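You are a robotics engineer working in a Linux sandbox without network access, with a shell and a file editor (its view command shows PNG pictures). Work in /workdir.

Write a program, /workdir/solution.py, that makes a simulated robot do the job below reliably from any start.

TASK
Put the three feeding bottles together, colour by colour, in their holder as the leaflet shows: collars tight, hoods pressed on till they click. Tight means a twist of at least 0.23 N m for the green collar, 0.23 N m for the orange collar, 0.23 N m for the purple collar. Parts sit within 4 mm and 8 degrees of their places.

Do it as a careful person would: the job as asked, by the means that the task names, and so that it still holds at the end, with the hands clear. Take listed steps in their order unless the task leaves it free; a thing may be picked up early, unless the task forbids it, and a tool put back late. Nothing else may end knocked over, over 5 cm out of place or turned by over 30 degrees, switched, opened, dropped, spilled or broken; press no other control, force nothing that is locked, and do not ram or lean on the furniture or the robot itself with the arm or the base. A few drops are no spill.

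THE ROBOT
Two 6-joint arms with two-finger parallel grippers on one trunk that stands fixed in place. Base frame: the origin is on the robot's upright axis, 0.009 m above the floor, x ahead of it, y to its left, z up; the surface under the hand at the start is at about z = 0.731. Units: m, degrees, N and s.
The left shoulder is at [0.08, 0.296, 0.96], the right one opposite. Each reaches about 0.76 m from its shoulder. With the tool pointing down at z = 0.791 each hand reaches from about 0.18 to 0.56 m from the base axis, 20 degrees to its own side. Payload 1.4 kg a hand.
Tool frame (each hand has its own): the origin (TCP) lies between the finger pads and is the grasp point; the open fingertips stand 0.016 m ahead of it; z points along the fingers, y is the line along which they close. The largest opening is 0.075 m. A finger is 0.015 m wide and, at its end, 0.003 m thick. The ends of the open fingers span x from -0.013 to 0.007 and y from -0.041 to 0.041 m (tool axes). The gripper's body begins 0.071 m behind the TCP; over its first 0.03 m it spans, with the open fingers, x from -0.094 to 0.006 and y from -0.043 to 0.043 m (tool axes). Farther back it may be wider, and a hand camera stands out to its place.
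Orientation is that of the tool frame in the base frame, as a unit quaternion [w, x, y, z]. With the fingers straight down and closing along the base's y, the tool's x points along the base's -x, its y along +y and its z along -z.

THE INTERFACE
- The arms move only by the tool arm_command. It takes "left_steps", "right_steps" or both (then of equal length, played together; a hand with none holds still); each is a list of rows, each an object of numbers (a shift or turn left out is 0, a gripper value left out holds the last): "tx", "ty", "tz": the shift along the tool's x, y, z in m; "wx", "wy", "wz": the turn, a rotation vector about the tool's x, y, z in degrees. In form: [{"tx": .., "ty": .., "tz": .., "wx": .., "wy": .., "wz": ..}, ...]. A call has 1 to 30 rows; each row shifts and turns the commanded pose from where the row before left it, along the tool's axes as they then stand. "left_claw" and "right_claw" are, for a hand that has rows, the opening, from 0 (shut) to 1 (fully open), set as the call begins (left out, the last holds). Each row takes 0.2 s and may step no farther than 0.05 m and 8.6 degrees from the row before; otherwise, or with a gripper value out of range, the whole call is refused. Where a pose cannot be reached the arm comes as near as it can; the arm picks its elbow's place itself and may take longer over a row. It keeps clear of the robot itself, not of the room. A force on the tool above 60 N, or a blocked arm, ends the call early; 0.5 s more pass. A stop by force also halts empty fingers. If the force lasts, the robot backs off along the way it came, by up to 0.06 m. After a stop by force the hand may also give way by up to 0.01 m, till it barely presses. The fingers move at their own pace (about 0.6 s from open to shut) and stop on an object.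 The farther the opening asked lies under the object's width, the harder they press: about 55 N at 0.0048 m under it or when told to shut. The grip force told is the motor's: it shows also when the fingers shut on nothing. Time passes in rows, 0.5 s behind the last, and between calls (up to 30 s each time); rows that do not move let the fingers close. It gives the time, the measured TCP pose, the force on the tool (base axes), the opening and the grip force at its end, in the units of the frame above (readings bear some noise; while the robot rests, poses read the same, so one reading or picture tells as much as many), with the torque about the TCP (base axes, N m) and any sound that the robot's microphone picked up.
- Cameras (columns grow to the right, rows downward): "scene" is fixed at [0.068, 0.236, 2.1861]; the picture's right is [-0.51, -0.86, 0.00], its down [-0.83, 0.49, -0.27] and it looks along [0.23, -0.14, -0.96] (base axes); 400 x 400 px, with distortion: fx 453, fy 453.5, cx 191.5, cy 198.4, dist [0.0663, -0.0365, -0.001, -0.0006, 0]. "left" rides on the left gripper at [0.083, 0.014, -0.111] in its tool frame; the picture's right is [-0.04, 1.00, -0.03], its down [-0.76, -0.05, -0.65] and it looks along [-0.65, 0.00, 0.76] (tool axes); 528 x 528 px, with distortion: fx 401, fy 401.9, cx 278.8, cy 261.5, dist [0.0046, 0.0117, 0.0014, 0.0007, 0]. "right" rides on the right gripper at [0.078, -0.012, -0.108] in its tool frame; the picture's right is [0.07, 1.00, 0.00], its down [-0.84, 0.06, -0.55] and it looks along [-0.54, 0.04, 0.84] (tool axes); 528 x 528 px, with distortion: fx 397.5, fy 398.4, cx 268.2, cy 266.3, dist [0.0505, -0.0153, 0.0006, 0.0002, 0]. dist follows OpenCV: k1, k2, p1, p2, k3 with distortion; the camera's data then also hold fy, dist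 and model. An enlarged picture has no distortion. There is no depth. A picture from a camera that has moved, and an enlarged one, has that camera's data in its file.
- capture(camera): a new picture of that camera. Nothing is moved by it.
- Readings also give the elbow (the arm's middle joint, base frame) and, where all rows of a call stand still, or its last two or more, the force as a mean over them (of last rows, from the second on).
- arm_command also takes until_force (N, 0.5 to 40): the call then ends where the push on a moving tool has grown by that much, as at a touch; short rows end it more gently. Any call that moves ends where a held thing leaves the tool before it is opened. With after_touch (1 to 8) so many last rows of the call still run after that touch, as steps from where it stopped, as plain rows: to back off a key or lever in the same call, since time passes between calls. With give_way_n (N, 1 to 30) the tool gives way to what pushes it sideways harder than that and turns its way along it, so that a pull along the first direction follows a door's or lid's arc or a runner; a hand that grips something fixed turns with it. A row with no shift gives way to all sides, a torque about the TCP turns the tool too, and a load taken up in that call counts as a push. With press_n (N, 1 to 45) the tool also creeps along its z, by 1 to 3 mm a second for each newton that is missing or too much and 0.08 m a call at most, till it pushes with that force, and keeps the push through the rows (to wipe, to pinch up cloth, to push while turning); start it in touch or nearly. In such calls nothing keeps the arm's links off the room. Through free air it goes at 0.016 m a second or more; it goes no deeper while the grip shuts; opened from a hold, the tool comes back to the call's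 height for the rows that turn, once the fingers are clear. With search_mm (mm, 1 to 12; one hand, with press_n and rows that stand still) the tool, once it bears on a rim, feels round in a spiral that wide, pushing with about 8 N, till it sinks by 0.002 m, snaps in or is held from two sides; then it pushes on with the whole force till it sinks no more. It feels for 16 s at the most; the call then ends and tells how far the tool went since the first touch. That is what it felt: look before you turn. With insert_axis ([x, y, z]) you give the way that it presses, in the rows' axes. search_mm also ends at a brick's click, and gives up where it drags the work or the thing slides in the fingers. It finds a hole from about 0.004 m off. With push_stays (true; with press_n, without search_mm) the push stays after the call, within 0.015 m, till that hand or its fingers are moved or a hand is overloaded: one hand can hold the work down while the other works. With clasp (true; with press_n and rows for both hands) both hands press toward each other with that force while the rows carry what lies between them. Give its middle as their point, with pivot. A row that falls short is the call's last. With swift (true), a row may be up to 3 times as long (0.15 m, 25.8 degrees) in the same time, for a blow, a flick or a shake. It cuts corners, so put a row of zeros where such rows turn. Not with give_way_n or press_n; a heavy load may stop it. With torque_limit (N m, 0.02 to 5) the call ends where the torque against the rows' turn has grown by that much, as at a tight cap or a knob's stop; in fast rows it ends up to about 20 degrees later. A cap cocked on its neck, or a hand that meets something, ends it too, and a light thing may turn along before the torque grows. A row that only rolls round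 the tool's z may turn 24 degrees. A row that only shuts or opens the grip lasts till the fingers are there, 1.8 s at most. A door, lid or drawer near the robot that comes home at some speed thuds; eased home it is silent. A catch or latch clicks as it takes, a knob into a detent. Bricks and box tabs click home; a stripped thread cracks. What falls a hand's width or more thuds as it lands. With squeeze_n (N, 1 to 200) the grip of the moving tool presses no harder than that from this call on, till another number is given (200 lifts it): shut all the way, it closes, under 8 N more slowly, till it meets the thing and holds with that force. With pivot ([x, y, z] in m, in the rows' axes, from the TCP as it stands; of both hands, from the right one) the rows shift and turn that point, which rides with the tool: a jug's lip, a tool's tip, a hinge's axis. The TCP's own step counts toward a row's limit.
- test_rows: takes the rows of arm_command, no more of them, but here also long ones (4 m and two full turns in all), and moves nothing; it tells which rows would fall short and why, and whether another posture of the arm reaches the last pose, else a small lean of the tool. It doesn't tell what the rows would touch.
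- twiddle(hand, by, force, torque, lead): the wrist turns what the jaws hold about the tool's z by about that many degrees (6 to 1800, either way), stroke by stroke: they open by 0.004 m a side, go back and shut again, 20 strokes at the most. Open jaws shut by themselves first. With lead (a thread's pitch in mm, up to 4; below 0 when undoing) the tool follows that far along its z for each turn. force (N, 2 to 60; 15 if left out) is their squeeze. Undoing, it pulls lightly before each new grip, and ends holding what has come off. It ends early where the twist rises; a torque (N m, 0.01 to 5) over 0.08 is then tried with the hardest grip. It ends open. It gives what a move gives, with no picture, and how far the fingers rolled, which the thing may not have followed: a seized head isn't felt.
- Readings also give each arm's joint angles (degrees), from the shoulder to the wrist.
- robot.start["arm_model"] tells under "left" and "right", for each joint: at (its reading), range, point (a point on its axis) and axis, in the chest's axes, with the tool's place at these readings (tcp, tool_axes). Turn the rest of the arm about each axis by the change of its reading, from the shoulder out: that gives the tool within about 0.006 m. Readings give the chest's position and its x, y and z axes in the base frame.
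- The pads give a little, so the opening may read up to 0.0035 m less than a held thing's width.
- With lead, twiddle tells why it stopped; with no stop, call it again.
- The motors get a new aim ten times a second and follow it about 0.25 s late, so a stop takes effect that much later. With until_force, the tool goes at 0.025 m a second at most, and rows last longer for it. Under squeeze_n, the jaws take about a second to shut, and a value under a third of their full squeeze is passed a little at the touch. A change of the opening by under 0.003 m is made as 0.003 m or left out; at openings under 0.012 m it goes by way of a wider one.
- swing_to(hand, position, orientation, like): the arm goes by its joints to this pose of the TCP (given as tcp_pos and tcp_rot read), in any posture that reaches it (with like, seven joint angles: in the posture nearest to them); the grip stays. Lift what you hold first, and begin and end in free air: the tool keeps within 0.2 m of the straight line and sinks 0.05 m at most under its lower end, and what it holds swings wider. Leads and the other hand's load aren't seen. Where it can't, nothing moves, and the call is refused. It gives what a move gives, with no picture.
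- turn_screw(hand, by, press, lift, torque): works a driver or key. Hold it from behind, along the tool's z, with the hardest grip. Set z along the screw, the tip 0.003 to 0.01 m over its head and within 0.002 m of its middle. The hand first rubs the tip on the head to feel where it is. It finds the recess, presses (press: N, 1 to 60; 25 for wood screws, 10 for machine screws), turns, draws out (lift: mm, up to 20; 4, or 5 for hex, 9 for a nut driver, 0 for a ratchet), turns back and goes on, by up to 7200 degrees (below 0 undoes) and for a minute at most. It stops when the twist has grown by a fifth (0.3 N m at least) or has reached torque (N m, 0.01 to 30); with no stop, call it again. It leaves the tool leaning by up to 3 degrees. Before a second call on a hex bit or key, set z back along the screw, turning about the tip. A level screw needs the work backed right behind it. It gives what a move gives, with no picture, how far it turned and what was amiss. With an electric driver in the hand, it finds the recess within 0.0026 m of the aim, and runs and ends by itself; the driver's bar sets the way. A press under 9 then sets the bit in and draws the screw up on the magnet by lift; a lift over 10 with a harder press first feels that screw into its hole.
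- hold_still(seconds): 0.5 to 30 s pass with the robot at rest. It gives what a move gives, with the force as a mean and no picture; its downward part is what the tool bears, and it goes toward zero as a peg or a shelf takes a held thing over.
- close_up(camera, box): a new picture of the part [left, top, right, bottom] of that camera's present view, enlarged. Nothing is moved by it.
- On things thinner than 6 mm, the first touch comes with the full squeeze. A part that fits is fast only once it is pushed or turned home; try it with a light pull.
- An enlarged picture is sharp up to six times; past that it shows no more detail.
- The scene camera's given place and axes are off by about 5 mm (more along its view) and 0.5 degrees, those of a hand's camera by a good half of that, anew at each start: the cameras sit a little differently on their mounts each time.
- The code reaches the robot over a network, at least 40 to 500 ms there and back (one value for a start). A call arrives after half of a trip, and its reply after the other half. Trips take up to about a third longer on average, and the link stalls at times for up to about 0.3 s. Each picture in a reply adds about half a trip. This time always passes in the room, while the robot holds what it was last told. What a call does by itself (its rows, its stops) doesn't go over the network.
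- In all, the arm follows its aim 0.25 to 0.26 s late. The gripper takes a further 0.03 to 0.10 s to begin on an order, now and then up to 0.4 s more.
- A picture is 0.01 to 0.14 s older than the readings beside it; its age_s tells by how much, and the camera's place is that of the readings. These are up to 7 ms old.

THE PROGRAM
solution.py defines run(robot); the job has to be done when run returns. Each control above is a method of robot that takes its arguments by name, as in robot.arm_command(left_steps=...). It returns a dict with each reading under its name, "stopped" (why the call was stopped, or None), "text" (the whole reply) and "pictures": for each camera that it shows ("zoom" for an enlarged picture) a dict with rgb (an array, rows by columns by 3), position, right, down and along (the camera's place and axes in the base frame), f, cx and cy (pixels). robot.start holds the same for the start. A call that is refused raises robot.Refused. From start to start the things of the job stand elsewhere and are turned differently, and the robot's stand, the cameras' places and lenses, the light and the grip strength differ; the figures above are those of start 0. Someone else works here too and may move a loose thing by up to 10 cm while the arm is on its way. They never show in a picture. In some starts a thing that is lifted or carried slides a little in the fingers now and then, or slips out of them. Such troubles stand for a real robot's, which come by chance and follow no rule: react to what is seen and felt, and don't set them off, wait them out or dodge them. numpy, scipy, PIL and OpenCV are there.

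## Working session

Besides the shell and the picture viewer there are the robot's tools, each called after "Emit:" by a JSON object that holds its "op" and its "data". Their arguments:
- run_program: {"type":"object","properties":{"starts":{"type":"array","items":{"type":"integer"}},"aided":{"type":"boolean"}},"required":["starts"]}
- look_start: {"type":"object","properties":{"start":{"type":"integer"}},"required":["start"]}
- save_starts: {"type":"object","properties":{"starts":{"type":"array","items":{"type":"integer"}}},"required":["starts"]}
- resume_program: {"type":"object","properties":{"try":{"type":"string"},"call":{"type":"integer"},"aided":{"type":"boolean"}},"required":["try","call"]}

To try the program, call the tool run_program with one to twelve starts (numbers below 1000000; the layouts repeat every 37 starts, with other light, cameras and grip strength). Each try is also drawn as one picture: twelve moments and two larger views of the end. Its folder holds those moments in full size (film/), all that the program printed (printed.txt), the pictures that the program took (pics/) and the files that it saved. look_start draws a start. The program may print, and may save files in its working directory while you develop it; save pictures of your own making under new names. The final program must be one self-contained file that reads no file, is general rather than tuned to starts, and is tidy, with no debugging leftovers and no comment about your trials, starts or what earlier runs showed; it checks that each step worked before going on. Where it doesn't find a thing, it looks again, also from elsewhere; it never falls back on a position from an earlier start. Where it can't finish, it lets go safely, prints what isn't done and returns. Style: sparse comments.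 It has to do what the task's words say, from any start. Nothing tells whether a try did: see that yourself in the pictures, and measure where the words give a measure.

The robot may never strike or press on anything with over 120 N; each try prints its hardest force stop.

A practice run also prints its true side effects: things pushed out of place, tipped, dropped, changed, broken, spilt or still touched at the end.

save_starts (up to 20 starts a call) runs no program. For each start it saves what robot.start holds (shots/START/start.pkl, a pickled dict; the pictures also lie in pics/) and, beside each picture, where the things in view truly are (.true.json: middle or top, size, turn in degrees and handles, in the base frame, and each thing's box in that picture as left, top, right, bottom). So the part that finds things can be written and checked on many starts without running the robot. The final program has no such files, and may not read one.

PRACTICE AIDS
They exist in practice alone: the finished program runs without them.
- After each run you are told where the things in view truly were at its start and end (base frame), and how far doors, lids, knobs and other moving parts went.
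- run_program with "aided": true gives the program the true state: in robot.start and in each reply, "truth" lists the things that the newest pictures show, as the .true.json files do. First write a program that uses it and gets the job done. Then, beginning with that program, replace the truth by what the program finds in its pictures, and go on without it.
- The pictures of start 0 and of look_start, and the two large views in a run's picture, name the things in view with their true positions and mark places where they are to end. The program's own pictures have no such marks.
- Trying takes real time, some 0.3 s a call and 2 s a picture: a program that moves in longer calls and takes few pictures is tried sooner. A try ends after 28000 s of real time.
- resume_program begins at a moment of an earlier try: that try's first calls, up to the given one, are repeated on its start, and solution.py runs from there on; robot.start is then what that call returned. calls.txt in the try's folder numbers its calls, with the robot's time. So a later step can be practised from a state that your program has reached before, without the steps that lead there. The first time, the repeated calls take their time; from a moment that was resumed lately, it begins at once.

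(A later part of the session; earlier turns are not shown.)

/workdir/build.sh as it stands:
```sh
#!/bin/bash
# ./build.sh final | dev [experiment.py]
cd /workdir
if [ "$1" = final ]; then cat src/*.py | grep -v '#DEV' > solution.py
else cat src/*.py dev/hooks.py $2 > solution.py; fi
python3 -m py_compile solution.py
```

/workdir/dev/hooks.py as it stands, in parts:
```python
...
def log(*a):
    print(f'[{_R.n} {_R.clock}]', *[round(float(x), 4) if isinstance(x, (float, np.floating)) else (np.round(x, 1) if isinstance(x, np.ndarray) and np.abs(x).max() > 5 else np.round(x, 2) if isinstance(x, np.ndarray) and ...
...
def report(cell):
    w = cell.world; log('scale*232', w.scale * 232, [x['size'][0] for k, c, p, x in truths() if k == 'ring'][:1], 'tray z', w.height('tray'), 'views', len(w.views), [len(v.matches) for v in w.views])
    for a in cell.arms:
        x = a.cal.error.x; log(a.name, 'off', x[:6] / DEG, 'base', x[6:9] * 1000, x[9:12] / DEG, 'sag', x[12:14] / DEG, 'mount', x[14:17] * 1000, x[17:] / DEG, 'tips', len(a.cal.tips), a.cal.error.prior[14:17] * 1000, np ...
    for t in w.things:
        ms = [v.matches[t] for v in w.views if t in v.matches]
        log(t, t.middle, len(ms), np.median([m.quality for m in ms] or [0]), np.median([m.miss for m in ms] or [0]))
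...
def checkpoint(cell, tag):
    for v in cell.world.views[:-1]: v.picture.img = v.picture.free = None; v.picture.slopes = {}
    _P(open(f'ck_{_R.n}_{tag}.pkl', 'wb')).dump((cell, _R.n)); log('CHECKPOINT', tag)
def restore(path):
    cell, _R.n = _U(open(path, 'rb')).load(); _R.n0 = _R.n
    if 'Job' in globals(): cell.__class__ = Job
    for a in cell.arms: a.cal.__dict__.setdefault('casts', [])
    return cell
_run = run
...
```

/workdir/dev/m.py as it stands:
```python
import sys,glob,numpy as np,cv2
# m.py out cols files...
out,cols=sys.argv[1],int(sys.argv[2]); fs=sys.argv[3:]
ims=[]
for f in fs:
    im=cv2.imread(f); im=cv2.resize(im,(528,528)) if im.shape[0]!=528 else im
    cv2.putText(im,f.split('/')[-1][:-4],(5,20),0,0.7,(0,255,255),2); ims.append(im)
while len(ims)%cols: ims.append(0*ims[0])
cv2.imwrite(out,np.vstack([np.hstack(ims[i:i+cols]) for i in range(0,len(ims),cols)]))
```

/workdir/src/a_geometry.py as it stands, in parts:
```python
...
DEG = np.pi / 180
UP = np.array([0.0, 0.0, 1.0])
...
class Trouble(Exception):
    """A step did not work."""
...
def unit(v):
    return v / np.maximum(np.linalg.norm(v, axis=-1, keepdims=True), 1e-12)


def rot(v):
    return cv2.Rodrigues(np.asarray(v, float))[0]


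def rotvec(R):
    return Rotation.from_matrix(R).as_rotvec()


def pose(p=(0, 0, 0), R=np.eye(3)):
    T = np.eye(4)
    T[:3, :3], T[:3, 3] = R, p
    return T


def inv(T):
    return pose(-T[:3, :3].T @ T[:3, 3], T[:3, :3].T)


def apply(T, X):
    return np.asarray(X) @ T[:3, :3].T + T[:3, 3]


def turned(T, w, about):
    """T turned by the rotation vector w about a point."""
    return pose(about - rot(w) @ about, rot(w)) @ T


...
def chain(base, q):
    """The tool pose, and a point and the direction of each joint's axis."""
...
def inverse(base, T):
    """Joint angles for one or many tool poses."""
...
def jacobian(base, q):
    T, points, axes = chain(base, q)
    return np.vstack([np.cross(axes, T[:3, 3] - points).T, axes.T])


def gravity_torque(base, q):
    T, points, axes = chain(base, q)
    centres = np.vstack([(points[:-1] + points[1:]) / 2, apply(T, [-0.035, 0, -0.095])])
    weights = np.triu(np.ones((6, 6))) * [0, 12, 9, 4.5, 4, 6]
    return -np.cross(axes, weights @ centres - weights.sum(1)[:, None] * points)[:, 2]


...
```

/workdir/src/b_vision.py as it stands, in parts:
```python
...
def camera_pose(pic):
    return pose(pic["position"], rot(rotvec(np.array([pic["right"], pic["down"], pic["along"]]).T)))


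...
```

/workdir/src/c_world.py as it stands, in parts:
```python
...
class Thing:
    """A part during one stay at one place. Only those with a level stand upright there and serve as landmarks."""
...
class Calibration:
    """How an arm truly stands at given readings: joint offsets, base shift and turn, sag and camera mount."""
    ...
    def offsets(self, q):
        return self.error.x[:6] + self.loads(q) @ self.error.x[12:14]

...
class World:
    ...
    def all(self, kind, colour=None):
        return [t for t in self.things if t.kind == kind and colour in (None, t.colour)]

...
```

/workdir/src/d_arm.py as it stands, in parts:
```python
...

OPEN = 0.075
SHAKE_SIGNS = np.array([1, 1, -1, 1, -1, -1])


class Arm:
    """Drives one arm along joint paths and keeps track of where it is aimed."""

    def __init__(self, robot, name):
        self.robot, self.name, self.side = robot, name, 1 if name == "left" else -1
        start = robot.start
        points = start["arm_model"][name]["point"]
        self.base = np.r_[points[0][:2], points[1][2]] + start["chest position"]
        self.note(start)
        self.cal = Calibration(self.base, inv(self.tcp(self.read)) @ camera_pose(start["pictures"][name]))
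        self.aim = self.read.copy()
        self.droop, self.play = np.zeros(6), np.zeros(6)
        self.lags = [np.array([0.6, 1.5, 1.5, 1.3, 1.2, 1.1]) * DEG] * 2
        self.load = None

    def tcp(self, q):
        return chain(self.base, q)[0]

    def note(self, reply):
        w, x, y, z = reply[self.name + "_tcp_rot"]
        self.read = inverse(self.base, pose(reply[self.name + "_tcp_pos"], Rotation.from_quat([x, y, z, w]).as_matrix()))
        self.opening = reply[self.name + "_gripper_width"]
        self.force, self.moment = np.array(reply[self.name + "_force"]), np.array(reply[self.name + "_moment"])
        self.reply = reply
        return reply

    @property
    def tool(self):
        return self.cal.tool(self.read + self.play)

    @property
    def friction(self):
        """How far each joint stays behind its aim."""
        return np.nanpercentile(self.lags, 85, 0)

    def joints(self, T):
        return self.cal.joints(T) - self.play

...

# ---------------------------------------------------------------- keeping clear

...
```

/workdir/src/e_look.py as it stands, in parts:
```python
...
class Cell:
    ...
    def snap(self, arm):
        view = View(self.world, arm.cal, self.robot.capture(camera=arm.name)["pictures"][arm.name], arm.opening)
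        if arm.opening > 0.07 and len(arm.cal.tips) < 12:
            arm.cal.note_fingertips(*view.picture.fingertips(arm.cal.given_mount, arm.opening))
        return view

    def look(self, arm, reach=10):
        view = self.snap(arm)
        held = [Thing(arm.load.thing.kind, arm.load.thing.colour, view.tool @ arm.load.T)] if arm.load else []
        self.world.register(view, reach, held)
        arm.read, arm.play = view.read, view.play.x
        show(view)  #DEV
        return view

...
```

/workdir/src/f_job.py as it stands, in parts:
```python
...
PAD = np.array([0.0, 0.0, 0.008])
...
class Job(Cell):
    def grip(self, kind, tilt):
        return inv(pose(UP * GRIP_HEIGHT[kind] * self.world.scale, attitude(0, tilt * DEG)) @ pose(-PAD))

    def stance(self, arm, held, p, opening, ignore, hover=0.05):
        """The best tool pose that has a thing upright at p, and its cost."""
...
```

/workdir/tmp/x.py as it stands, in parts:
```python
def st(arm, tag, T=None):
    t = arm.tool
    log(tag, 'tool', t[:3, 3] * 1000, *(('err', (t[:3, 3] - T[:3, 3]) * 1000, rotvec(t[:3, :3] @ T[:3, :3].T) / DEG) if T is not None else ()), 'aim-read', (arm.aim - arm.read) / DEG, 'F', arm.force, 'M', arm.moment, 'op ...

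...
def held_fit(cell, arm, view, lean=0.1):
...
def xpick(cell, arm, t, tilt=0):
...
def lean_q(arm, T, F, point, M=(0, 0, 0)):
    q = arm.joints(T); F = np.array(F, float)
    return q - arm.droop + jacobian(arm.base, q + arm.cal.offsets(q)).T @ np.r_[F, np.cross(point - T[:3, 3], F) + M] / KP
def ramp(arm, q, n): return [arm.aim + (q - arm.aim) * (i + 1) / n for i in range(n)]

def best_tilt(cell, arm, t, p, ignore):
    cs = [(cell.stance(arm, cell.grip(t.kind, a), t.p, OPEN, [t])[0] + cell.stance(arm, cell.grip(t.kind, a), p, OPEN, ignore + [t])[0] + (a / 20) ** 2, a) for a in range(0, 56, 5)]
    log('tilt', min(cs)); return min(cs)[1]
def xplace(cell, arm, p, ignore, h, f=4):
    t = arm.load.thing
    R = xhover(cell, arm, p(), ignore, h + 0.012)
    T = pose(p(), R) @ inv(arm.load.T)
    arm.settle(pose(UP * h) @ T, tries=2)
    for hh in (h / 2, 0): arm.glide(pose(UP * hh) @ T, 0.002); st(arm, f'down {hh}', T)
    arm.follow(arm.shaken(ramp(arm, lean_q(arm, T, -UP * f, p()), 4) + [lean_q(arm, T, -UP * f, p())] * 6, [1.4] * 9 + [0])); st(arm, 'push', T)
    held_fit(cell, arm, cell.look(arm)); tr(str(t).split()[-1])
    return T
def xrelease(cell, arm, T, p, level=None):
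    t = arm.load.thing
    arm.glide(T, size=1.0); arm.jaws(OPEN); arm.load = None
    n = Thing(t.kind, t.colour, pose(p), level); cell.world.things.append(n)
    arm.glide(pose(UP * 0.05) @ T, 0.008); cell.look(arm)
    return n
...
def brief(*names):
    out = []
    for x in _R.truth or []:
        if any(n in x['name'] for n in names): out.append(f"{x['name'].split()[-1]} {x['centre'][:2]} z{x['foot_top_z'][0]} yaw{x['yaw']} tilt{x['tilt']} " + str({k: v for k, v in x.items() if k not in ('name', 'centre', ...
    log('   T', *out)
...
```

```bash
cd /workdir && python3 - <<'E'
s=open('src/d_arm.py').read()
a=s.index("OPEN = 0.075"); b=s.index("# ---------------------------------------------------------------- keeping clear")
s=s[:a]+'''OPEN = 0.075
STIFFNESS = np.array([80.0, 80, 80, 10, 10, 10])
SHAKE = np.array([0.7, 0.75, -1.2, 1.1, -1.1, -1.1]) * DEG
FADE = np.linspace(2.7, 1.4, 9)


class Arm:
    """Drives one arm along joint paths and keeps track of where it is aimed."""

    def __init__(self, robot, name):
        self.robot, self.name, self.side = robot, name, 1 if name == "left" else -1
        start = robot.start
        points = start["arm_model"][name]["point"]
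        self.base = np.r_[points[0][:2], points[1][2]] + start["chest position"]
        self.note(start)
        self.cal = Calibration(self.base, inv(self.tcp(self.read)) @ camera_pose(start["pictures"][name]))
        self.aim, self.sent = self.read, self.tcp(self.read)
        self.droop, self.play = np.array([0, 0.1, 0.1, 0.1, 0, 0]) * DEG, np.zeros(6)
        self.load = None

    def tcp(self, q):
        return chain(self.base, q)[0]

    def note(self, reply):
        w, x, y, z = reply[self.name + "_tcp_rot"]
        self.read = inverse(self.base, pose(reply[self.name + "_tcp_pos"], Rotation.from_quat([x, y, z, w]).as_matrix()))
        self.opening = reply[self.name + "_gripper_width"]
        self.force, self.moment = np.array(reply[self.name + "_force"]), np.array(reply[self.name + "_moment"])
        self.reply = reply
        return reply

    @property
    def tool(self):
        return self.cal.tool(self.read + self.play)

    def aim_for(self, T, force=np.zeros(3), at=np.zeros(3), twist=0.0):
        """The joint aim at which the soft arm truly has the pose T while it exerts a force and a twist."""
        q = self.cal.joints(T) - self.play
        wrench = np.r_[force, np.cross(at - T[:3, 3], force) + UP * twist]
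        return q - self.droop + jacobian(self.base, q + self.cal.offsets(q)).T @ wrench / STIFFNESS

    def rows(self, path):
        """Rows for a path, rounded as the robot takes them, and the pose that they end in."""
        T, steps = self.sent, []
        for q in path:
            D = inv(T) @ self.tcp(q)
            steps.append(np.r_[D[:3, 3].round(4), (rotvec(D[:3, :3]) / DEG).round(2)])
            T = T @ pose(steps[-1][:3], rot(steps[-1][3:] * DEG))
        long = (np.linalg.norm(np.reshape(steps, (-1, 2, 3)), axis=2) > [0.049, 8.5]).any()
        rows = [dict(zip(("tx", "ty", "tz", "wx", "wy", "wz"), map(float, s))) for s in steps]
        return {self.name + "_steps": rows}, {"swift": True} if long else {}, T

    def allowed(self, path):
        picks = np.unique(np.linspace(0, len(path) - 1, 30).round().astype(int))
        return "fall short" not in self.robot.test_rows(**self.rows([path[i] for i in picks])[0])["text"]

    def follow(self, path, opening=None, **options):
        if opening is not None:
            options[self.name + "_claw"] = float(np.clip(opening / OPEN, 0, 1))
        for i in range(0, len(path), 30):
            rows, pace, end = self.rows(path[i:i + 30])
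            reply = self.note(self.robot.arm_command(**rows, **pace, **options))
            self.aim, self.sent = path[i:i + 30][-1], end
            if reply["stopped"] or "out of reach" in reply["text"]:
                self.anchor()
                raise Trouble(f"the {self.name} arm was stopped ({reply['stopped'] or 'out of reach'})")
        return reply

    def anchor(self):
        """Makes the aim known again by setting it to where the arm is."""
        self.aim, self.sent = self.read, self.tcp(self.read)
        x, y, z, w = Rotation.from_matrix(self.sent[:3, :3]).as_quat()
        try:
            self.note(self.robot.swing_to(hand=self.name, position=self.sent[:3, 3].tolist(), orientation=[w, x, y, z]))
        except self.robot.Refused:
            pass

    def eased(self, a, b, pace=1.0):
        """A joint path from a to b that starts and ends gently."""
        twist = jacobian(self.base, (a + b) / 2) @ (b - a)
        need = max(np.linalg.norm(twist[:3]) / 0.03, np.linalg.norm(twist[3:]) / (5.3 * DEG), np.abs(b - a).max() / (8 * DEG))
        n = int(need / pace) + 2
        return [a + (b - a) * (1 - np.cos(np.pi * i / n)) / 2 for i in range(1, n + 1)]

    def travel(self, path, **options):
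        self.follow(path, **options)
        self.play = np.zeros(6)

    def shaken(self, path):
        """Wiggles each joint along the path and fades out at its end, so that friction doesn't hold it aside."""
        size = SHAKE + np.eye(6)[1] * abs(gravity_torque(self.base, path[-1])[1]) * 0.09 * DEG
        sizes = np.r_[[2.5] * len(path), FADE, 0]
        return [q + size * k * (-1) ** i for i, (q, k) in enumerate(zip(path + path[-1:] * 10, sizes))]

    def glide(self, T, step=0.004, **options):
        """Goes straight and exactly to the true pose T."""
        A = self.cal.tool(self.aim + self.droop + self.play)
        way, w = T[:3, 3] - A[:3, 3], rotvec(T[:3, :3] @ A[:3, :3].T)
        n = min(int(max(np.linalg.norm(way) / step, np.linalg.norm(w) / (2 * DEG))) + 1, 20)
        self.follow(self.shaken([self.aim_for(pose(A[:3, 3] + way * i / n, rot(w * i / n) @ A[:3, :3]))
                                 for i in range(1, n + 1)]), **options)

    def settle(self, T, tolerance=0.0012, tries=3):
        """Comes to rest at T in free air, and learns how far the joints droop."""
        for _ in range(tries):
            self.glide(T)
            self.droop = np.clip(0.7 * self.droop + 0.3 * (self.read - self.aim), -0.4 * DEG, 0.5 * DEG)
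            log('settle', (self.tool[:3, 3] - T[:3, 3]) * 1000, (self.read - self.aim) / DEG)  #DEV
            if np.linalg.norm((self.tool[:3, 3] - T[:3, 3]) * [1, 1, 0.5]) < tolerance:
                break

    def jaws(self, opening, squeeze=200):
        self.follow([self.aim] * 2, opening, squeeze_n=squeeze)


'''+s[b:]
open('src/d_arm.py','w').write(s)
s=open('dev/hooks.py').read()
s=s.replace(", 'fric', a.friction / DEG","")
s=s.replace("    for a in cell.arms: a.cal.__dict__.setdefault('casts', [])\n","""    for a in cell.arms:
        a.cal.__dict__.setdefault('casts', [])
        if not hasattr(a, 'sent'): a.note(_R.start); a.anchor(); a.droop = np.array([0, .1, .1, .1, 0, 0]) * DEG
""")
open('dev/hooks.py','w').write(s)
s=open('dev/x1.py').read()
s=s.replace("arm.shaken(ramp(arm, lean_q(arm, T, -UP * f, p()), 4) + [lean_q(arm, T, -UP * f, p())] * 6, [1.4] * 9 + [0])","arm.shaken(ramp(arm, lean_q(arm, T, -UP * f, p()), 4))").replace("arm.glide(T, size=1.0)","arm.glide(T)")
s=s.replace("q = arm.joints(T);","q = arm.cal.joints(T) - arm.play;")
open('dev/x1.py','w').write(s)
E
cat dev/x1.py > tmp/x.py; cat >> tmp/x.py <<'E'
def rel():
    y = {x['name']: x['yaw'] for x in _R.truth}; log('   REL', (y['purple collar'] - y['purple feeding bottle']) % 360)
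def experiment(robot):
    cell = restore('/workdir/runs/015_start12/ck_251_s3.pkl'); w = cell.world; arm = cell.right; s = w.scale
    pb = w.all('bottle', 'purple')[0]; arm.jaws(OPEN); cell.look(arm); brief('purple feed', 'purple col', 'holder'); rel()
    p = pb.p + UP * 0.088 * s; c = p + UP * 0.01
    T = cell.stance(arm, cell.grip('collar', 10), p, OPEN, w.things)[1]
    def A(a): return turned(T, UP * a * DEG, c)
    def regrip(a0, a1):
        arm.follow(ramp(arm, arm.aim_for(A(a0)), 6)); arm.jaws(OPEN); twist(arm, T, c, a0, a1, 0, 8); arm.glide(A(a1)); st(arm, 'back', A(a1)); arm.jaws(0)
    def test(a0, a1, f, side=np.zeros(3)):
        arm.follow(ramp(arm, arm.aim_for(A(a0), side - UP * f, c), 6))
        for k in (1, 2, 3):
            a = a0 + (a1 - a0) * k / 3
            twist(arm, T, c, a - (a1 - a0) / 3, a, f, 4, side); st(arm, f'f{f} s{np.linalg.norm(side):.0f} a{a:.0f}', A(a))
        cell.snap(arm); brief('purple feed', 'purple col', 'holder'); rel()
    arm.glide(A(75)); arm.jaws(0)
    test(75, 45, 30); test(45, 15, 42); test(15, -15, 54); test(-15, 15, 30); test(15, 45, 42)
    regrip(45, 60)
    u = unit(w.all('ring', 'green')[0].p - pb.p)
    test(60, 30, 45, 6 * u); test(30, 0, 45, 12 * u); test(0, -30, 45, 16 * u); test(-30, 0, 54)
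    regrip(0, 0); checkpoint(cell, 'tight')
E
./build.sh dev tmp/x.py
```

```text
(no output)
```

Emit:
{"op": "resume_program", "data": {"try": "015_start12", "call": 251, "aided": true}}

```text
start 12: the program ran to its end; ended at 664 s after 61 calls; force stops 0; side effects: feed collar purple is still touched; picture: runs/017_start12/film.png
truly, at the start (base frame, m): bottle holder middle [0.424, 0.044, 0.758], turned -78.0 degrees; green feeding bottle middle [0.379, 0.325, 0.799], turned -20.0 degrees; silicone nipple middle [0.251, 0.362, 0.768], turned -174.0 degrees; orange feeding bottle middle [0.425, 0.27, 0.799], turned -177.0 degrees; silicone nipple middle [0.277, 0.304, 0.768], turned -50.0 degrees; purple feeding bottle middle [0.411, 0.402, 0.799], turned 100.0 degrees; silicone nipple middle [0.293, 0.244, 0.768], turned 34.0 degrees; green collar middle [0.372, -0.281, 0.756], turned 0.0 degrees; green hood middle [0.513, -0.268, 0.77], turned -101.0 degrees; orange collar middle [0.413, -0.357, 0.756], turned -156.0 degrees; orange hood middle [0.484, -0.21, 0.77], turned 122.0 degrees; purple collar middle [0.391, -0.19, 0.756], turned 71.0 degrees; purple hood middle [0.525, -0.347, 0.77], turned 175.0 degrees; bottle tray middle [0.343, 0.328, 0.748], turned -81.0 degrees; collar tray middle [0.451, -0.28, 0.748], turned -85.0 degrees
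truly, at the end (base frame, m): bottle holder middle [0.424, 0.045, 0.758], turned -78.0 degrees; green feeding bottle middle [0.408, 0.127, 0.804], turned -57.0 degrees; silicone nipple middle [0.408, 0.126, 0.875], turned 97.0 degrees; orange feeding bottle middle [0.425, 0.27, 0.799], turned -177.0 degrees; silicone nipple middle [0.277, 0.304, 0.768], turned -50.0 degrees; purple feeding bottle middle [0.44, -0.037, 0.804], turned -111.0 degrees; silicone nipple middle [0.44, -0.037, 0.875], turned -121.0 degrees; green collar middle [0.372, -0.281, 0.756], turned 0.0 degrees; green hood middle [0.513, -0.268, 0.77], turned -101.0 degrees; orange collar middle [0.413, -0.357, 0.756], turned -156.0 degrees; orange hood middle [0.484, -0.21, 0.77], turned 122.0 degrees; purple collar middle [0.44, -0.037, 0.855], turned 152.0 degrees; purple hood middle [0.525, -0.347, 0.77], turned 175.0 degrees; collar tray middle [0.451, -0.28, 0.748], turned -85.0 degrees; bottle set leaflet middle [0.695, 0.065, 0.875], turned -84.0 degrees; bottle tray middle [0.343, 0.328, 0.748], turned -81.0 degrees
```

```bash
cd /workdir && ./L 017_start12 | sed 's/tool \[[^]]*\]//; s/holder \[0.424, 0.044\] z0.742 yaw-78.0 tilt0//' | cut -d']' -f2-
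```

```text
 T  bottle [0.44, -0.037] z0.75 yaw-21.0 tilt0 collar [0.44, -0.037] z0.844 yaw-117.0 tilt0 
 REL 264.0
 f30 s0 a65  err [-2.6 -0.8 -6.7] [-0.63 0.76 2.42] aim-read [-0.2 8.5 4.7 -1.6 1.4 -2.] F [0.3 -0.4 26.6] M [0.03 0.13 0.23] open 49.9 54.6
 f30 s0 a55  err [-2.4 -0.9 -6.4] [-0.66 0.73 2.43] aim-read [-0.2 8.5 4.8 -1.7 1.1 -2.] F [1.5 -0.6 27.6] M [-0.02 0.26 0.24] open 49.9 55.3
 f30 s0 a45  err [-2.3 -1.2 -6.6] [-0.66 0.8 2.4] aim-read [-0.2 8.4 4.8 -1.7 0.8 -2.] F [0.5 -1.1 26.6] M [0.02 0.16 0.23] open 49.9 54.6
 T holder [0.424, 0.045] z0.742 yaw-78.0 tilt0 bottle [0.44, -0.038] z0.75 yaw-48.0 tilt0 collar [0.44, -0.038] z0.844 yaw-144.0 tilt0 
 REL 264.0
 f42 s0 a35  err [-3.5 -1.4 -13.] [-1.14 1.39 2.96] aim-read [-0.3 11.3 6.9 -2.1 0.8 -2.4] F [1.7 -0.1 36.2] M [0.01 0.34 0.27] open 49.9 55.2
 f42 s0 a25  err [-3.4 -1.8 -13.] [-1.11 1.31 3.2] aim-read [-0.3 11.4 6.7 -1.9 0.3 -2.7] F [0.9 0. 38.5] M [0.05 0.37 0.31] open 49.9 54.6
 f42 s0 a15  err [-3.4 -1.8 -13.1] [-1.05 1.3 3.24] aim-read [-0.2 11.4 6.6 -1.7 -0.3 -2.8] F [-0.7 -0.8 36.5] M [-0.02 0.26 0.35] open 49.9 54.7
 T holder [0.424, 0.045] z0.742 yaw-78.0 tilt0 bottle [0.44, -0.038] z0.75 yaw-77.0 tilt0 collar [0.44, -0.038] z0.844 yaw-174.0 tilt0 
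 REL 263.0
 f54 s0 a5  err [-3.6 -1.4 -15.6] [-1.14 1.4 3.56] aim-read [-0.3 14.8 8.6 -2. -1. -3.] F [-0.1 -0.4 47.5] M [0.17 0.13 0.38] open 49.7 54.9
 f54 s0 a-5  err [-3.5 -1.4 -15.7] [-1.24 1.43 3.58] aim-read [-0.4 14.7 8.8 -2. -1.6 -3.1] F [0. -1.2 49.9] M [0.19 0.08 0.41] open 49.7 54.4
 f54 s0 a-15  err [-3.2 -1. -16.] [-1.56 1.01 3.54] aim-read [-0.5 14.8 8.6 -1.6 -1.7 -3.] F [-0.1 -0.4 47.9] M [0.15 -0.02 0.35] open 49.7 54.8
 T holder [0.424, 0.045] z0.742 yaw-78.0 tilt0 bottle [0.44, -0.037] z0.75 yaw-105.0 tilt0 collar [0.44, -0.037] z0.844 yaw157.0 tilt0 
 REL 262.0
 f30 s0 a-5  err [0.1 -0.7 -7.] [-0.7 0.13 -1.9] aim-read [-0.1 8.4 4.9 -0.9 0.1 1.9] F [-2.2 -0.2 25.9] M [0.04 -0.1 -0.23] open 49.7 54.1
 f30 s0 a5  err [-0.5 -0.8 -7.3] [-0.35 0.5 -2.45] aim-read [0.1 8.4 4.7 -0.8 0.1 2.5] F [-2.5 -0.2 26.4] M [0.12 -0.27 -0.28] open 49.7 53.9
 f30 s0 a15  err [-0.6 -0.3 -7.3] [-0.2 0.65 -2.64] aim-read [0.1 8.3 4.9 -0.9 0.2 2.7] F [-2.9 -1.6 27.7] M [0.18 -0.2 -0.28] open 49.7 54.5
 T holder [0.424, 0.045] z0.742 yaw-78.0 tilt0 bottle [0.442, -0.038] z0.75 yaw-82.0 tilt0 collar [0.442, -0.038] z0.844 yaw-179.0 tilt1 
 REL 263.0
 f42 s0 a25  err [-3. -0.3 -13.8] [-0.43 1.31 -2.77] aim-read [0. 11.4 6.4 -0.9 0.5 3.1] F [-1.5 0.9 37.4] M [-0.03 -0.19 -0.33] open 49.7 54.2
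 f42 s0 a35  err [-3.4 0.1 -13.8] [-0.36 1.43 -2.98] aim-read [0. 11.4 6.5 -0.9 0.9 3.3] F [-1.2 1. 38.9] M [-0.02 -0.17 -0.32] open 49.7 54.1
 f42 s0 a45  err [-3.5 -0.3 -13.7] [-0.23 1.54 -2.76] aim-read [0.1 11.5 6.4 -0.8 1. 3.1] F [-0.7 0.2 36.8] M [-0.09 -0.09 -0.33] open 49.7 54.7
 T holder [0.424, 0.045] z0.742 yaw-78.0 tilt0 bottle [0.441, -0.038] z0.75 yaw-53.0 tilt0 collar [0.441, -0.038] z0.844 yaw-149.0 tilt0 
 REL 264.0
 back  err [-1.13 -0.07 -2.76] [-0.326 0.242 0.16] aim-read [-0.13 -0.39 -0.23 -0.02 0.11 -0.05] F [-1.6 -0.5 0.3] M [-0.02 0.03 -0.02] open 74.8 0.1
 f45 s6 a50  err [-5.4 4.2 -17.6] [-0.31 1.42 3.48] aim-read [1. 11.8 6.2 -4.6 6.4 -2.8] F [1.1 -5.3 38.2] M [-0.16 0.03 0.32] open 51.0 54.8
 f45 s6 a40  err [-5.2 4.3 -17.8] [-0.28 1.53 3.62] aim-read [1.1 11.7 6.4 -4.7 5.8 -3.2] F [1.1 -6.4 39.2] M [-0.12 -0.04 0.36] open 51.0 54.3
 f45 s6 a30  err [-5.2 4.3 -17.7] [-0.45 1.42 3.84] aim-read [1. 11.7 6.4 -4.7 5.5 -3.6] F [0.2 -5.6 38.8] M [-0.12 0.01 0.39] open 51.0 54.6
 T holder [0.424, 0.045] z0.742 yaw-78.0 tilt0 bottle [0.44, -0.036] z0.75 yaw-78.0 tilt0 collar [0.44, -0.036] z0.844 yaw-174.0 tilt0 
 REL 264.0
 f45 s12 a20  err [-5.8 6.8 -17.3] [-0.17 1.23 4.6] aim-read [2.5 11.6 5.8 -7.9 10.2 -5.3] F [1.8 -10.8 37.4] M [-0.31 -0.17 0.41] open 51.0 54.4
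 f45 s12 a10  err [-5.5 6.7 -17.3] [-0.07 1.13 4.3] aim-read [2.5 11.7 5.6 -7.5 9.7 -5.4] F [1.4 -10.2 37.3] M [-0.22 -0.2 0.39] open 51.0 53.7
 f45 s12 a0  err [-5.4 7. -17.3] [-0.22 0.97 4.65] aim-read [2.4 11.7 5.7 -7.2 9.3 -6.] F [0.7 -11.5 39.8] M [-0.4 -0.16 0.38] open 51.0 54.7
 T holder [0.424, 0.045] z0.742 yaw-78.0 tilt0 bottle [0.44, -0.036] z0.75 yaw-106.0 tilt1 collar [0.44, -0.035] z0.844 yaw157.0 tilt1 
 REL 263.0
 f45 s16 a-10  err [-5.8 9.2 -17.1] [-0.2 0.8 5.2] aim-read [3.3 11.5 5.6 -9.4 12.5 -7.4] F [2.5 -13.2 38.7] M [-0.53 -0.1 0.44] open 51.0 54.5
 f45 s16 a-20  err [-5.4 8.8 -17.1] [-0.2 0.7 5.] aim-read [3.4 11.6 5.4 -8.9 12.1 -7.5] F [1.3 -14. 38.7] M [-0.51 -0.25 0.4] open 51.0 54.3
 f45 s16 a-30  err [-5.9 8.9 -16.9] [-0.4 0.6 5.2] aim-read [3.2 11.6 5.4 -8.8 11.9 -7.7] F [1.2 -15.2 40.2] M [-0.62 -0.26 0.44] open 51.0 54.3
 T holder [0.424, 0.045] z0.742 yaw-78.0 tilt0 bottle [0.44, -0.035] z0.75 yaw-135.0 tilt1 collar [0.44, -0.035] z0.844 yaw127.0 tilt1 
 REL 262.0
 f54 s0 a-20  err [-2.5 -0.6 -20.] [-1.43 1. -2.76] aim-read [-0.3 14.4 8.3 -1.3 -1.2 3.] F [0.7 0.6 47.8] M [-0.01 -0.06 -0.32] open 51.0 54.4
 f54 s0 a-10  err [-2.8 -1. -20.] [-1.26 1.12 -3.19] aim-read [-0.2 14.5 8.1 -1.1 -0.7 3.4] F [-1.3 0.4 47.3] M [-0.11 -0.24 -0.4] open 51.0 54.4
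 f54 s0 a0  err [-3.1 -0.5 -20.] [-1.01 1.22 -3.09] aim-read [-0.1 14.6 8. -0.9 -0.3 3.4] F [-1.8 1.7 44.7] M [-0.1 -0.18 -0.35] open 51.0 54.4
 T holder [0.424, 0.045] z0.742 yaw-78.0 tilt0 bottle [0.441, -0.037] z0.75 yaw-113.0 tilt0 collar [0.441, -0.037] z0.844 yaw150.0 tilt0 
 REL 263.0
 back  err [-0.94 0.23 -2.73] [-0.158 0.081 0.212] aim-read [-0.13 -0.22 -0.51 0.33 0.06 -0.1] F [1.4 -0.2 0.] M [-0.02 -0.02 0.02] open 75.0 0.1
 CHECKPOINT tight
 cpu 0.9403
```

```bash
cd /workdir && ls runs/017_start12/*.pkl; cat dev/x1.py > tmp/x.py; cat >> tmp/x.py <<'E'
def experiment(robot):
    cell = restore('/workdir/runs/017_start12/ck_312_tight.pkl'); w = cell.world; arm = cell.right; s = w.scale
    pb = w.all('bottle', 'purple')[0]; arm.jaws(OPEN); arm.glide(pose(UP * 0.07) @ arm.tool, 0.008)
    w.things.append(Thing('collar', 'purple', pose(pb.p + UP * 0.088 * s))); cell.look(arm)
    t = w.all('hood', 'purple')[0]; p = lambda: pb.p + UP * 0.1024 * s; ig = [pb] + w.all('nipple') + w.all('collar', 'purple')
    xpick(cell, arm, t, best_tilt(cell, arm, t, p(), ig))
    T = xplace(cell, arm, p, ig, 0.045, 3); brief('purple hood', 'purple col'); c = apply(T, PAD)
    arm.jaws(0)
    for f in (8, 15, 22, 30, 38, 46, 54):
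        arm.follow(ramp(arm, arm.aim_for(T, -UP * f, c), 4)); st(arm, f'f{f}', T)
        if f in (15, 30, 54): held_fit(cell, arm, cell.snap(arm)); brief('purple hood', 'purple col')
    arm.follow(ramp(arm, arm.aim_for(T, UP * 0, c), 6)); arm.glide(T); st(arm, 'rest', T)
    arm.glide(pose(UP * 0.008) @ T); st(arm, 'lift', T); cell.snap(arm); brief('purple')
    xrelease(cell, arm, T, p()); brief('purple')
    checkpoint(cell, 'hood')
    gb = w.all('bottle', 'green')[0]; t = w.all('collar', 'green')[0]; p = lambda: gb.p + UP * 0.093 * s
    xpick(cell, arm, t, 35)
    T = xplace(cell, arm, p, [gb] + w.all('nipple'), 0.055, 5); c = apply(T, PAD); brief('green col')
    checkpoint(cell, 'gcol')
    for f in (15, 30, 42, 54):
        arm.follow(ramp(arm, arm.aim_for(T, -UP * f, c), 6)); st(arm, f'f{f}', T)
    twist(arm, T, c, 0, -20, 54, 4); st(arm, 'tw', turned(T, -UP * 20 * DEG, c)); cell.snap(arm); brief('green col', 'green feed')
    arm.follow(ramp(arm, arm.aim_for(turned(T, -UP * 20 * DEG, c)), 10))
E
./build.sh dev tmp/x.py
```

```text
runs/017_start12/calls.pkl
runs/017_start12/ck_312_tight.pkl
```

Emit:
{"op": "resume_program", "data": {"try": "017_start12", "call": 312, "aided": true}}

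```text
start 12: the program ran to its end; ended at 845 s after 70 calls; force stops 0; side effects: feed collar green is still touched; picture: runs/018_start12/film.png
truly, at the start (base frame, m): bottle holder middle [0.424, 0.044, 0.758], turned -78.0 degrees; green feeding bottle middle [0.379, 0.325, 0.799], turned -20.0 degrees; silicone nipple middle [0.251, 0.362, 0.768], turned -174.0 degrees; orange feeding bottle middle [0.425, 0.27, 0.799], turned -177.0 degrees; silicone nipple middle [0.277, 0.304, 0.768], turned -50.0 degrees; purple feeding bottle middle [0.411, 0.402, 0.799], turned 100.0 degrees; silicone nipple middle [0.293, 0.244, 0.768], turned 34.0 degrees; green collar middle [0.372, -0.281, 0.756], turned 0.0 degrees; green hood middle [0.513, -0.268, 0.77], turned -101.0 degrees; orange collar middle [0.413, -0.357, 0.756], turned -156.0 degrees; orange hood middle [0.484, -0.21, 0.77], turned 122.0 degrees; purple collar middle [0.391, -0.19, 0.756], turned 71.0 degrees; purple hood middle [0.525, -0.347, 0.77], turned 175.0 degrees; bottle tray middle [0.343, 0.328, 0.748], turned -81.0 degrees; collar tray middle [0.451, -0.28, 0.748], turned -85.0 degrees
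truly, at the end (base frame, m): bottle holder middle [0.424, 0.045, 0.758], turned -79.0 degrees; green feeding bottle middle [0.407, 0.126, 0.804], turned -56.0 degrees; silicone nipple middle [0.407, 0.125, 0.875], turned 98.0 degrees; orange feeding bottle middle [0.425, 0.27, 0.799], turned -177.0 degrees; silicone nipple middle [0.277, 0.304, 0.768], turned -50.0 degrees; purple feeding bottle middle [0.44, -0.036, 0.804], turned -111.0 degrees; green collar middle [0.407, 0.126, 0.861], turned 77.0 degrees; green hood middle [0.513, -0.268, 0.77], turned -101.0 degrees; orange collar middle [0.413, -0.357, 0.756], turned -156.0 degrees; orange hood middle [0.484, -0.21, 0.77], turned 122.0 degrees; purple collar middle [0.44, -0.036, 0.855], turned 152.0 degrees; purple hood middle [0.44, -0.036, 0.884], turned -125.0 degrees; bottle tray middle [0.343, 0.328, 0.748], turned -81.0 degrees; bottle set leaflet middle [0.695, 0.065, 0.875], turned -84.0 degrees; collar tray middle [0.451, -0.28, 0.748], turned -85.0 degrees
CRASH
```

```bash
cd /workdir && ./L 018_start12 | sed 's/tool \[[^]]*\]//; s/holder \[0.424, 0.044\] z0.742 yaw-78.0 tilt0//' | cut -d']' -f2- | grep -v '^ *\(File\|~\|\^\)\|truth';  python3 dev/m.py tmp/a.png 3 $(ls runs/018_start12/held_*.png | sort -V | sed -n '1p;2p;6p')
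```

```text
 tilt (np.float64(0.41), 10)
 cost 0.16 [-6.9 51.2 75.7 41.3 -2.1 -16.6]
 hover  err [-2.24 4.43 0.25] [0.424 0.597 0.929] aim-read [-0.4 -0.1 -0.06 -0.72 -0.44 -0.45] F [2.1 0.3 0.] M [0.04 0.02 0.06] open 75.0 0.1
 settle [-2.07 1. -0.44] [0.08 -0.31 0.93 -0.3 0.04 -0.01]
 settle [-1.68 0.02 -0.73] [0.03 -0.16 0.76 -0.14 -0.04 0.07]
 settle [-0.388 -0.579 0.151] [-0.04 0.07 0.19 0.25 -0.07 -0.06]
 down  err [-0.335 -0.543 -0.017] [0.094 -0.243 0.164] aim-read [0.11 0.31 -0.91 0.51 -0.15 -0.25] F [-1.3 0.6 -0.8] M [0. 0. 0.03] open 75.0 0.0
 down  err [1. -1.39 1.26] [-0.054 -0.441 0.046] aim-read [0.14 0.31 -0.61 0.42 -0.01 -0.19] F [0.4 -0.4 -0.2] M [0.02 0.02 -0.01] open 75.0 0.0
 shut  err [1. -1.1 1.16] [-0.057 -0.442 0.046] aim-read [0.11 0.31 -0.63 0.44 -0.01 -0.16] F [-0.1 -0.1 -0.4] M [-0.03 0.01 -0.01] open 52.1 20.7
 up  err [-1.8 -1. -6.] [-0.064 0.615 0.05] aim-read [0.1 -0.57 -0.73 0.36 0.14 -0.17] F [0.7 0.4 -0.8] M [-0.03 -0.03 0.01] open 52.1 20.8
 held purple hood 0.7286 0.6759 shift [-0.8 -0.52 2.] turn [-1.93 0.52 0.36]
 cost 0.0 [35.3 42.6 63.3 60.6 0.6 1.4]
 settle [0.94 0.5 2.5] [0.09 -0.17 0.09 -0.03 -0.32 -0.13]
 settle [1.58 -0.05 -3.49] [-0.11 0.59 -0.04 -0.08 -0.03 -0.02]
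 settle [-1.9 -0.4 -6.9] [0.08 -0.01 2.04 -1.13 -0.04 -0.03]
 held purple hood 0.6556 0.6818 shift [-0.45 0.94 1.45] turn [3.67 -0.61 -0.69]
 settle [-1.24 -0.38 -2.13] [0.02 0.13 0.93 -0.47 0.11 0.17]
 settle [-1.17 -1.56 -1.48] [-0.04 0.07 0.91 -0.34 -0.06 0.16]
 down 0.0225  err [1.4 0.7 27.3] [0.05 -0.385 -0.033] aim-read [-0.03 -0.23 0.84 -0.42 0.2 -0.03] F [-1.1 -1.2 -0.2] M [0.02 -0.01 -0.01] open 52.1 20.9
 down 0  err [-0.16 -0.82 3.4] [-0.156 -0.088 -0.17] aim-read [0.02 0.09 -0.03 -0.23 0.23 0.05] F [-0.9 -1.1 -0.3] M [0. -0.03 0.02] open 52.1 20.7
 push  err [-0.77 -0.21 -2.32] [-0.527 0.264 -0.056] aim-read [-0.14 0.41 0.25 0.02 0.18 0.11] F [1.1 0.9 2.1] M [-0.05 0.06 -0.03] open 52.1 21.1
 held purple hood 0.6178 0.6786 shift [-2.37 -0.52 2.44] turn [0.73 -3.47 -0.25]
 T collar [0.44, -0.038] z0.844 yaw152.0 tilt1 hood [0.44, -0.039] z0.86 yaw-125.0 tilt2 
 f8  err [0.08 -0.89 -3.16] [-0.497 0.24 -0.129] aim-read [-0.01 1.89 1.03 0.01 -0.09 0.12] F [-0.3 0.6 5.] M [-0.08 0.01 0.] open 51.9 53.5
 >> arm_command None [heard: snap]
 f15  err [-0.2 -2.3 -5.4] [-0.896 0.362 -0.174] aim-read [0.01 3.93 1.97 -0.17 -0.18 0.18] F [0.9 1. 14.1] M [-0.2 0.01 0.02] open 51.9 54.0
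 held purple hood 0.75 0.6786 shift [0.138 -0.122 0.008] turn [-0.8 -1.39 0.03]
 T collar [0.44, -0.039] z0.844 yaw152.0 tilt1 hood [0.44, -0.04] z0.859 yaw-126.0 tilt2 
 f22  err [-0. -2.6 -6.7] [-1. 0.33 -0.18] aim-read [0. 6. 3. -0.2 -0.4 0.3] F [0.8 0.3 19.] M [-0.28 0.08 0.] open 51.9 53.2
 f30  err [-1.2 -3.6 -9.6] [-1.39 0.8 -0.17] aim-read [0. 8.2 4.3 -0.7 -0.8 0.3] F [1. 1.1 24.7] M [-0.34 0.08 0.03] open 51.9 53.9
 held purple hood 0.7143 0.6696 shift [0.077 0.006 -0.016] turn [-0.029 -0.315 -0.008]
 T collar [0.44, -0.039] z0.844 yaw152.0 tilt1 hood [0.44, -0.04] z0.859 yaw-126.0 tilt2 
 f38  err [-1.4 -2.6 -15.8] [-1.82 0.89 0.04] aim-read [-0.2 10. 5.4 -0.4 -0.9 0.4] F [1.5 1.5 30.8] M [-0.37 0.02 -0.02] open 51.9 52.8
 f46  err [-1.2 -1.6 -18.5] [-1.94 0.85 0.14] aim-read [-0.4 12.2 6.7 -0.3 -1.2 0.6] F [-0.6 -0.7 34.3] M [-0.18 -0.17 0.07] open 51.9 54.2
 f54  err [-1.8 -1.2 -21.6] [-2.06 1.17 0.26] aim-read [-0.4 14.2 8.1 -0.5 -1.7 0.6] F [-2. -0.5 41.2] M [-0.27 -0.18 0.04] open 51.9 53.1
 held purple hood 0.52 0.6339 shift [1.35 -0.86 -3.65] turn [-1.69 -2.82 0.06]
 T collar [0.441, -0.037] z0.844 yaw152.0 tilt0 hood [0.441, -0.038] z0.859 yaw-125.0 tilt0 
 rest  err [1.12 -0.9 -1.28] [-0.152 -0.489 -0.011] aim-read [0.02 0.16 -1.22 1.22 0.41 -0.14] F [1. 0.2 -1.6] M [-0.01 -0.08 0.02] open 51.9 53.0
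 lift  err [1.4 -1.3 5.8] [-0.213 -0.256 -0.146] aim-read [0.1 -0.1 -0.98 1.02 0.35 -0.08] F [-0.9 -0.2 -1.4] M [0.02 -0.09 -0.01] open 51.9 53.5
 T bottle [0.44, -0.037] z0.761 yaw-111.0 tilt1 collar [0.441, -0.038] z0.855 yaw152.0 tilt1 hood [0.441, -0.039] z0.87 yaw-126.0 tilt1 
 T bottle [0.44, -0.036] z0.75 yaw-111.0 tilt0 collar [0.44, -0.036] z0.844 yaw152.0 tilt0 hood [0.44, -0.036] z0.86 yaw-125.0 tilt0 
 CHECKPOINT hood
 cost 0.4513 [10.5 16.7 149.1 -16.8 -18.8 -30.]
 hover  err [0.2 3.9 6.2] [0.31 0.76 1.12] aim-read [-0.37 0.85 0.87 -2.41 -0.74 -0.54] F [0.2 0.5 0.8] M [-0.03 0.08 0.02] open 74.8 0.1
 settle [0.13 -0.095 0.79] [-0.15 -0.06 0.31 -0.03 0.22 0.14]
 down  err [-0.08 0.145 -0.002] [-0.095 0.204 0.136] aim-read [-0. -0.1 -0.26 0.01 -0.04 -0.2] F [0.1 0.8 0.] M [0. 0.02 -0.03] open 74.8 0.0
 down  err [-0.869 -0.218 0.043] [-0.087 -0.08 -0.084] aim-read [-0.02 0.09 -0.68 0.46 0.11 0.] F [0.3 0. -0.2] M [-0.01 -0.01 -0.02] open 74.8 0.2
 shut  err [-0.871 -0.118 -0.043] [-0.063 0.026 -0.092] aim-read [-0.02 0.05 -0.58 0.29 0.07 0.03] F [-1.9 0.3 -0.4] M [-0.03 0.01 0.] open 51.0 55.3
 up  err [-0.134 0.475 -0.443] [-0.072 0.216 0.029] aim-read [-0.09 -0.25 -0.26 0.08 0.02 -0.01] F [0.2 -0.1 -0.6] M [0.02 -0.02 -0.02] open 51.0 55.2
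 held green collar 0.7311 0.75 shift [-0.016 -0.45 0.129] turn [0.06 0.018 -0.042]
 cost 0.0 [51. 40.7 77.9 23.2 2.4 1.]
 settle [-1.65 -0.63 1.28] [0.1 -0.16 0.4 0.15 -0.18 -0.12]
 settle [0.58 0.17 -3.24] [-0.05 0.44 0.3 -0.24 0.1 0.17]
 settle [-0.13 -0.22 -2.37] [0.01 0.67 -0.21 0.42 -0.07 0.05]
 held green collar 0.571 0.75 shift [0.09 -0.011 -0.098] turn [0.071 0.055 -0.05]
 settle [0.36 0.61 2.6] [-0.03 0.25 -0.25 0.29 0.12 0.19]
 settle [0.655 -0.443 0.693] [-0.09 0.44 -0.42 0.54 0.02 0.13]
 down 0.0275  err [-1.1 -1.4 25.3] [-0.091 -0.033 -0.084] aim-read [-0. -0.04 -0.89 0.44 0.11 -0.06] F [0.2 -0.3 -0.7] M [-0.03 0. -0.03] open 51.0 55.2
 down 0  err [-0.1 0.4 5.] [0.226 -0.295 -0.242] aim-read [-0.04 0.21 0.2 -0.48 0.23 0.11] F [-1.3 -1.7 0.1] M [0.01 0. -0.01] open 51.0 54.8
 push  err [-2.09 -0.96 -1.35] [-0.087 0.199 -0.029] aim-read [-0.05 1.77 0.67 2.92 -0.13 0.07] F [-1. -0.3 4.3] M [-0.02 0.03 0.] open 51.0 55.1
 held green collar 0.4897 0.75 shift [-0.073 -0.048 0.238] turn [-0.043 0.036 0.03]
 T collar [0.407, 0.126] z0.85 yaw77.0 tilt0 
 CHECKPOINT gcol
 f15  err [-2.97 -2.33 -3.38] [-0.377 0.476 0.301] aim-read [0. 5.4 2.9 8.5 -0.6 -0.2] F [-0.7 -0.1 12.1] M [-0.04 -0.03 0.02] open 51.0 54.9
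 f30  err [-7.1 -4.4 -14.7] [-1.74 1.63 0.68] aim-read [-0.2 9.8 6.7 16.3 -1. -0.3] F [0. 0.4 25.7] M [0.03 -0.12 0.01] open 51.0 55.1
 >> arm_command stopped in row 6 (right hand): the arm was blocked; the commanded pose is now the measured one [stops so far: 1, stopped in row 6 (right hand): the arm was blocked; the commanded pose is now the measured one]
 >> swing_to None [stops so far: 1]
 Traceback (most recent call last):
 try: (experiment if experiment in globals() else _run)(_R)
 arm.follow(ramp(arm, arm.aim_for(T, -UP * f, c), 6)); st(arm, ff{f}, T)
 or out of reach})")
<run_path>.Trouble: the right arm was stopped (stopped in row 6 (right hand): the arm was blocked; the commanded pose is now the measured one)

 cpu 4.5402
```

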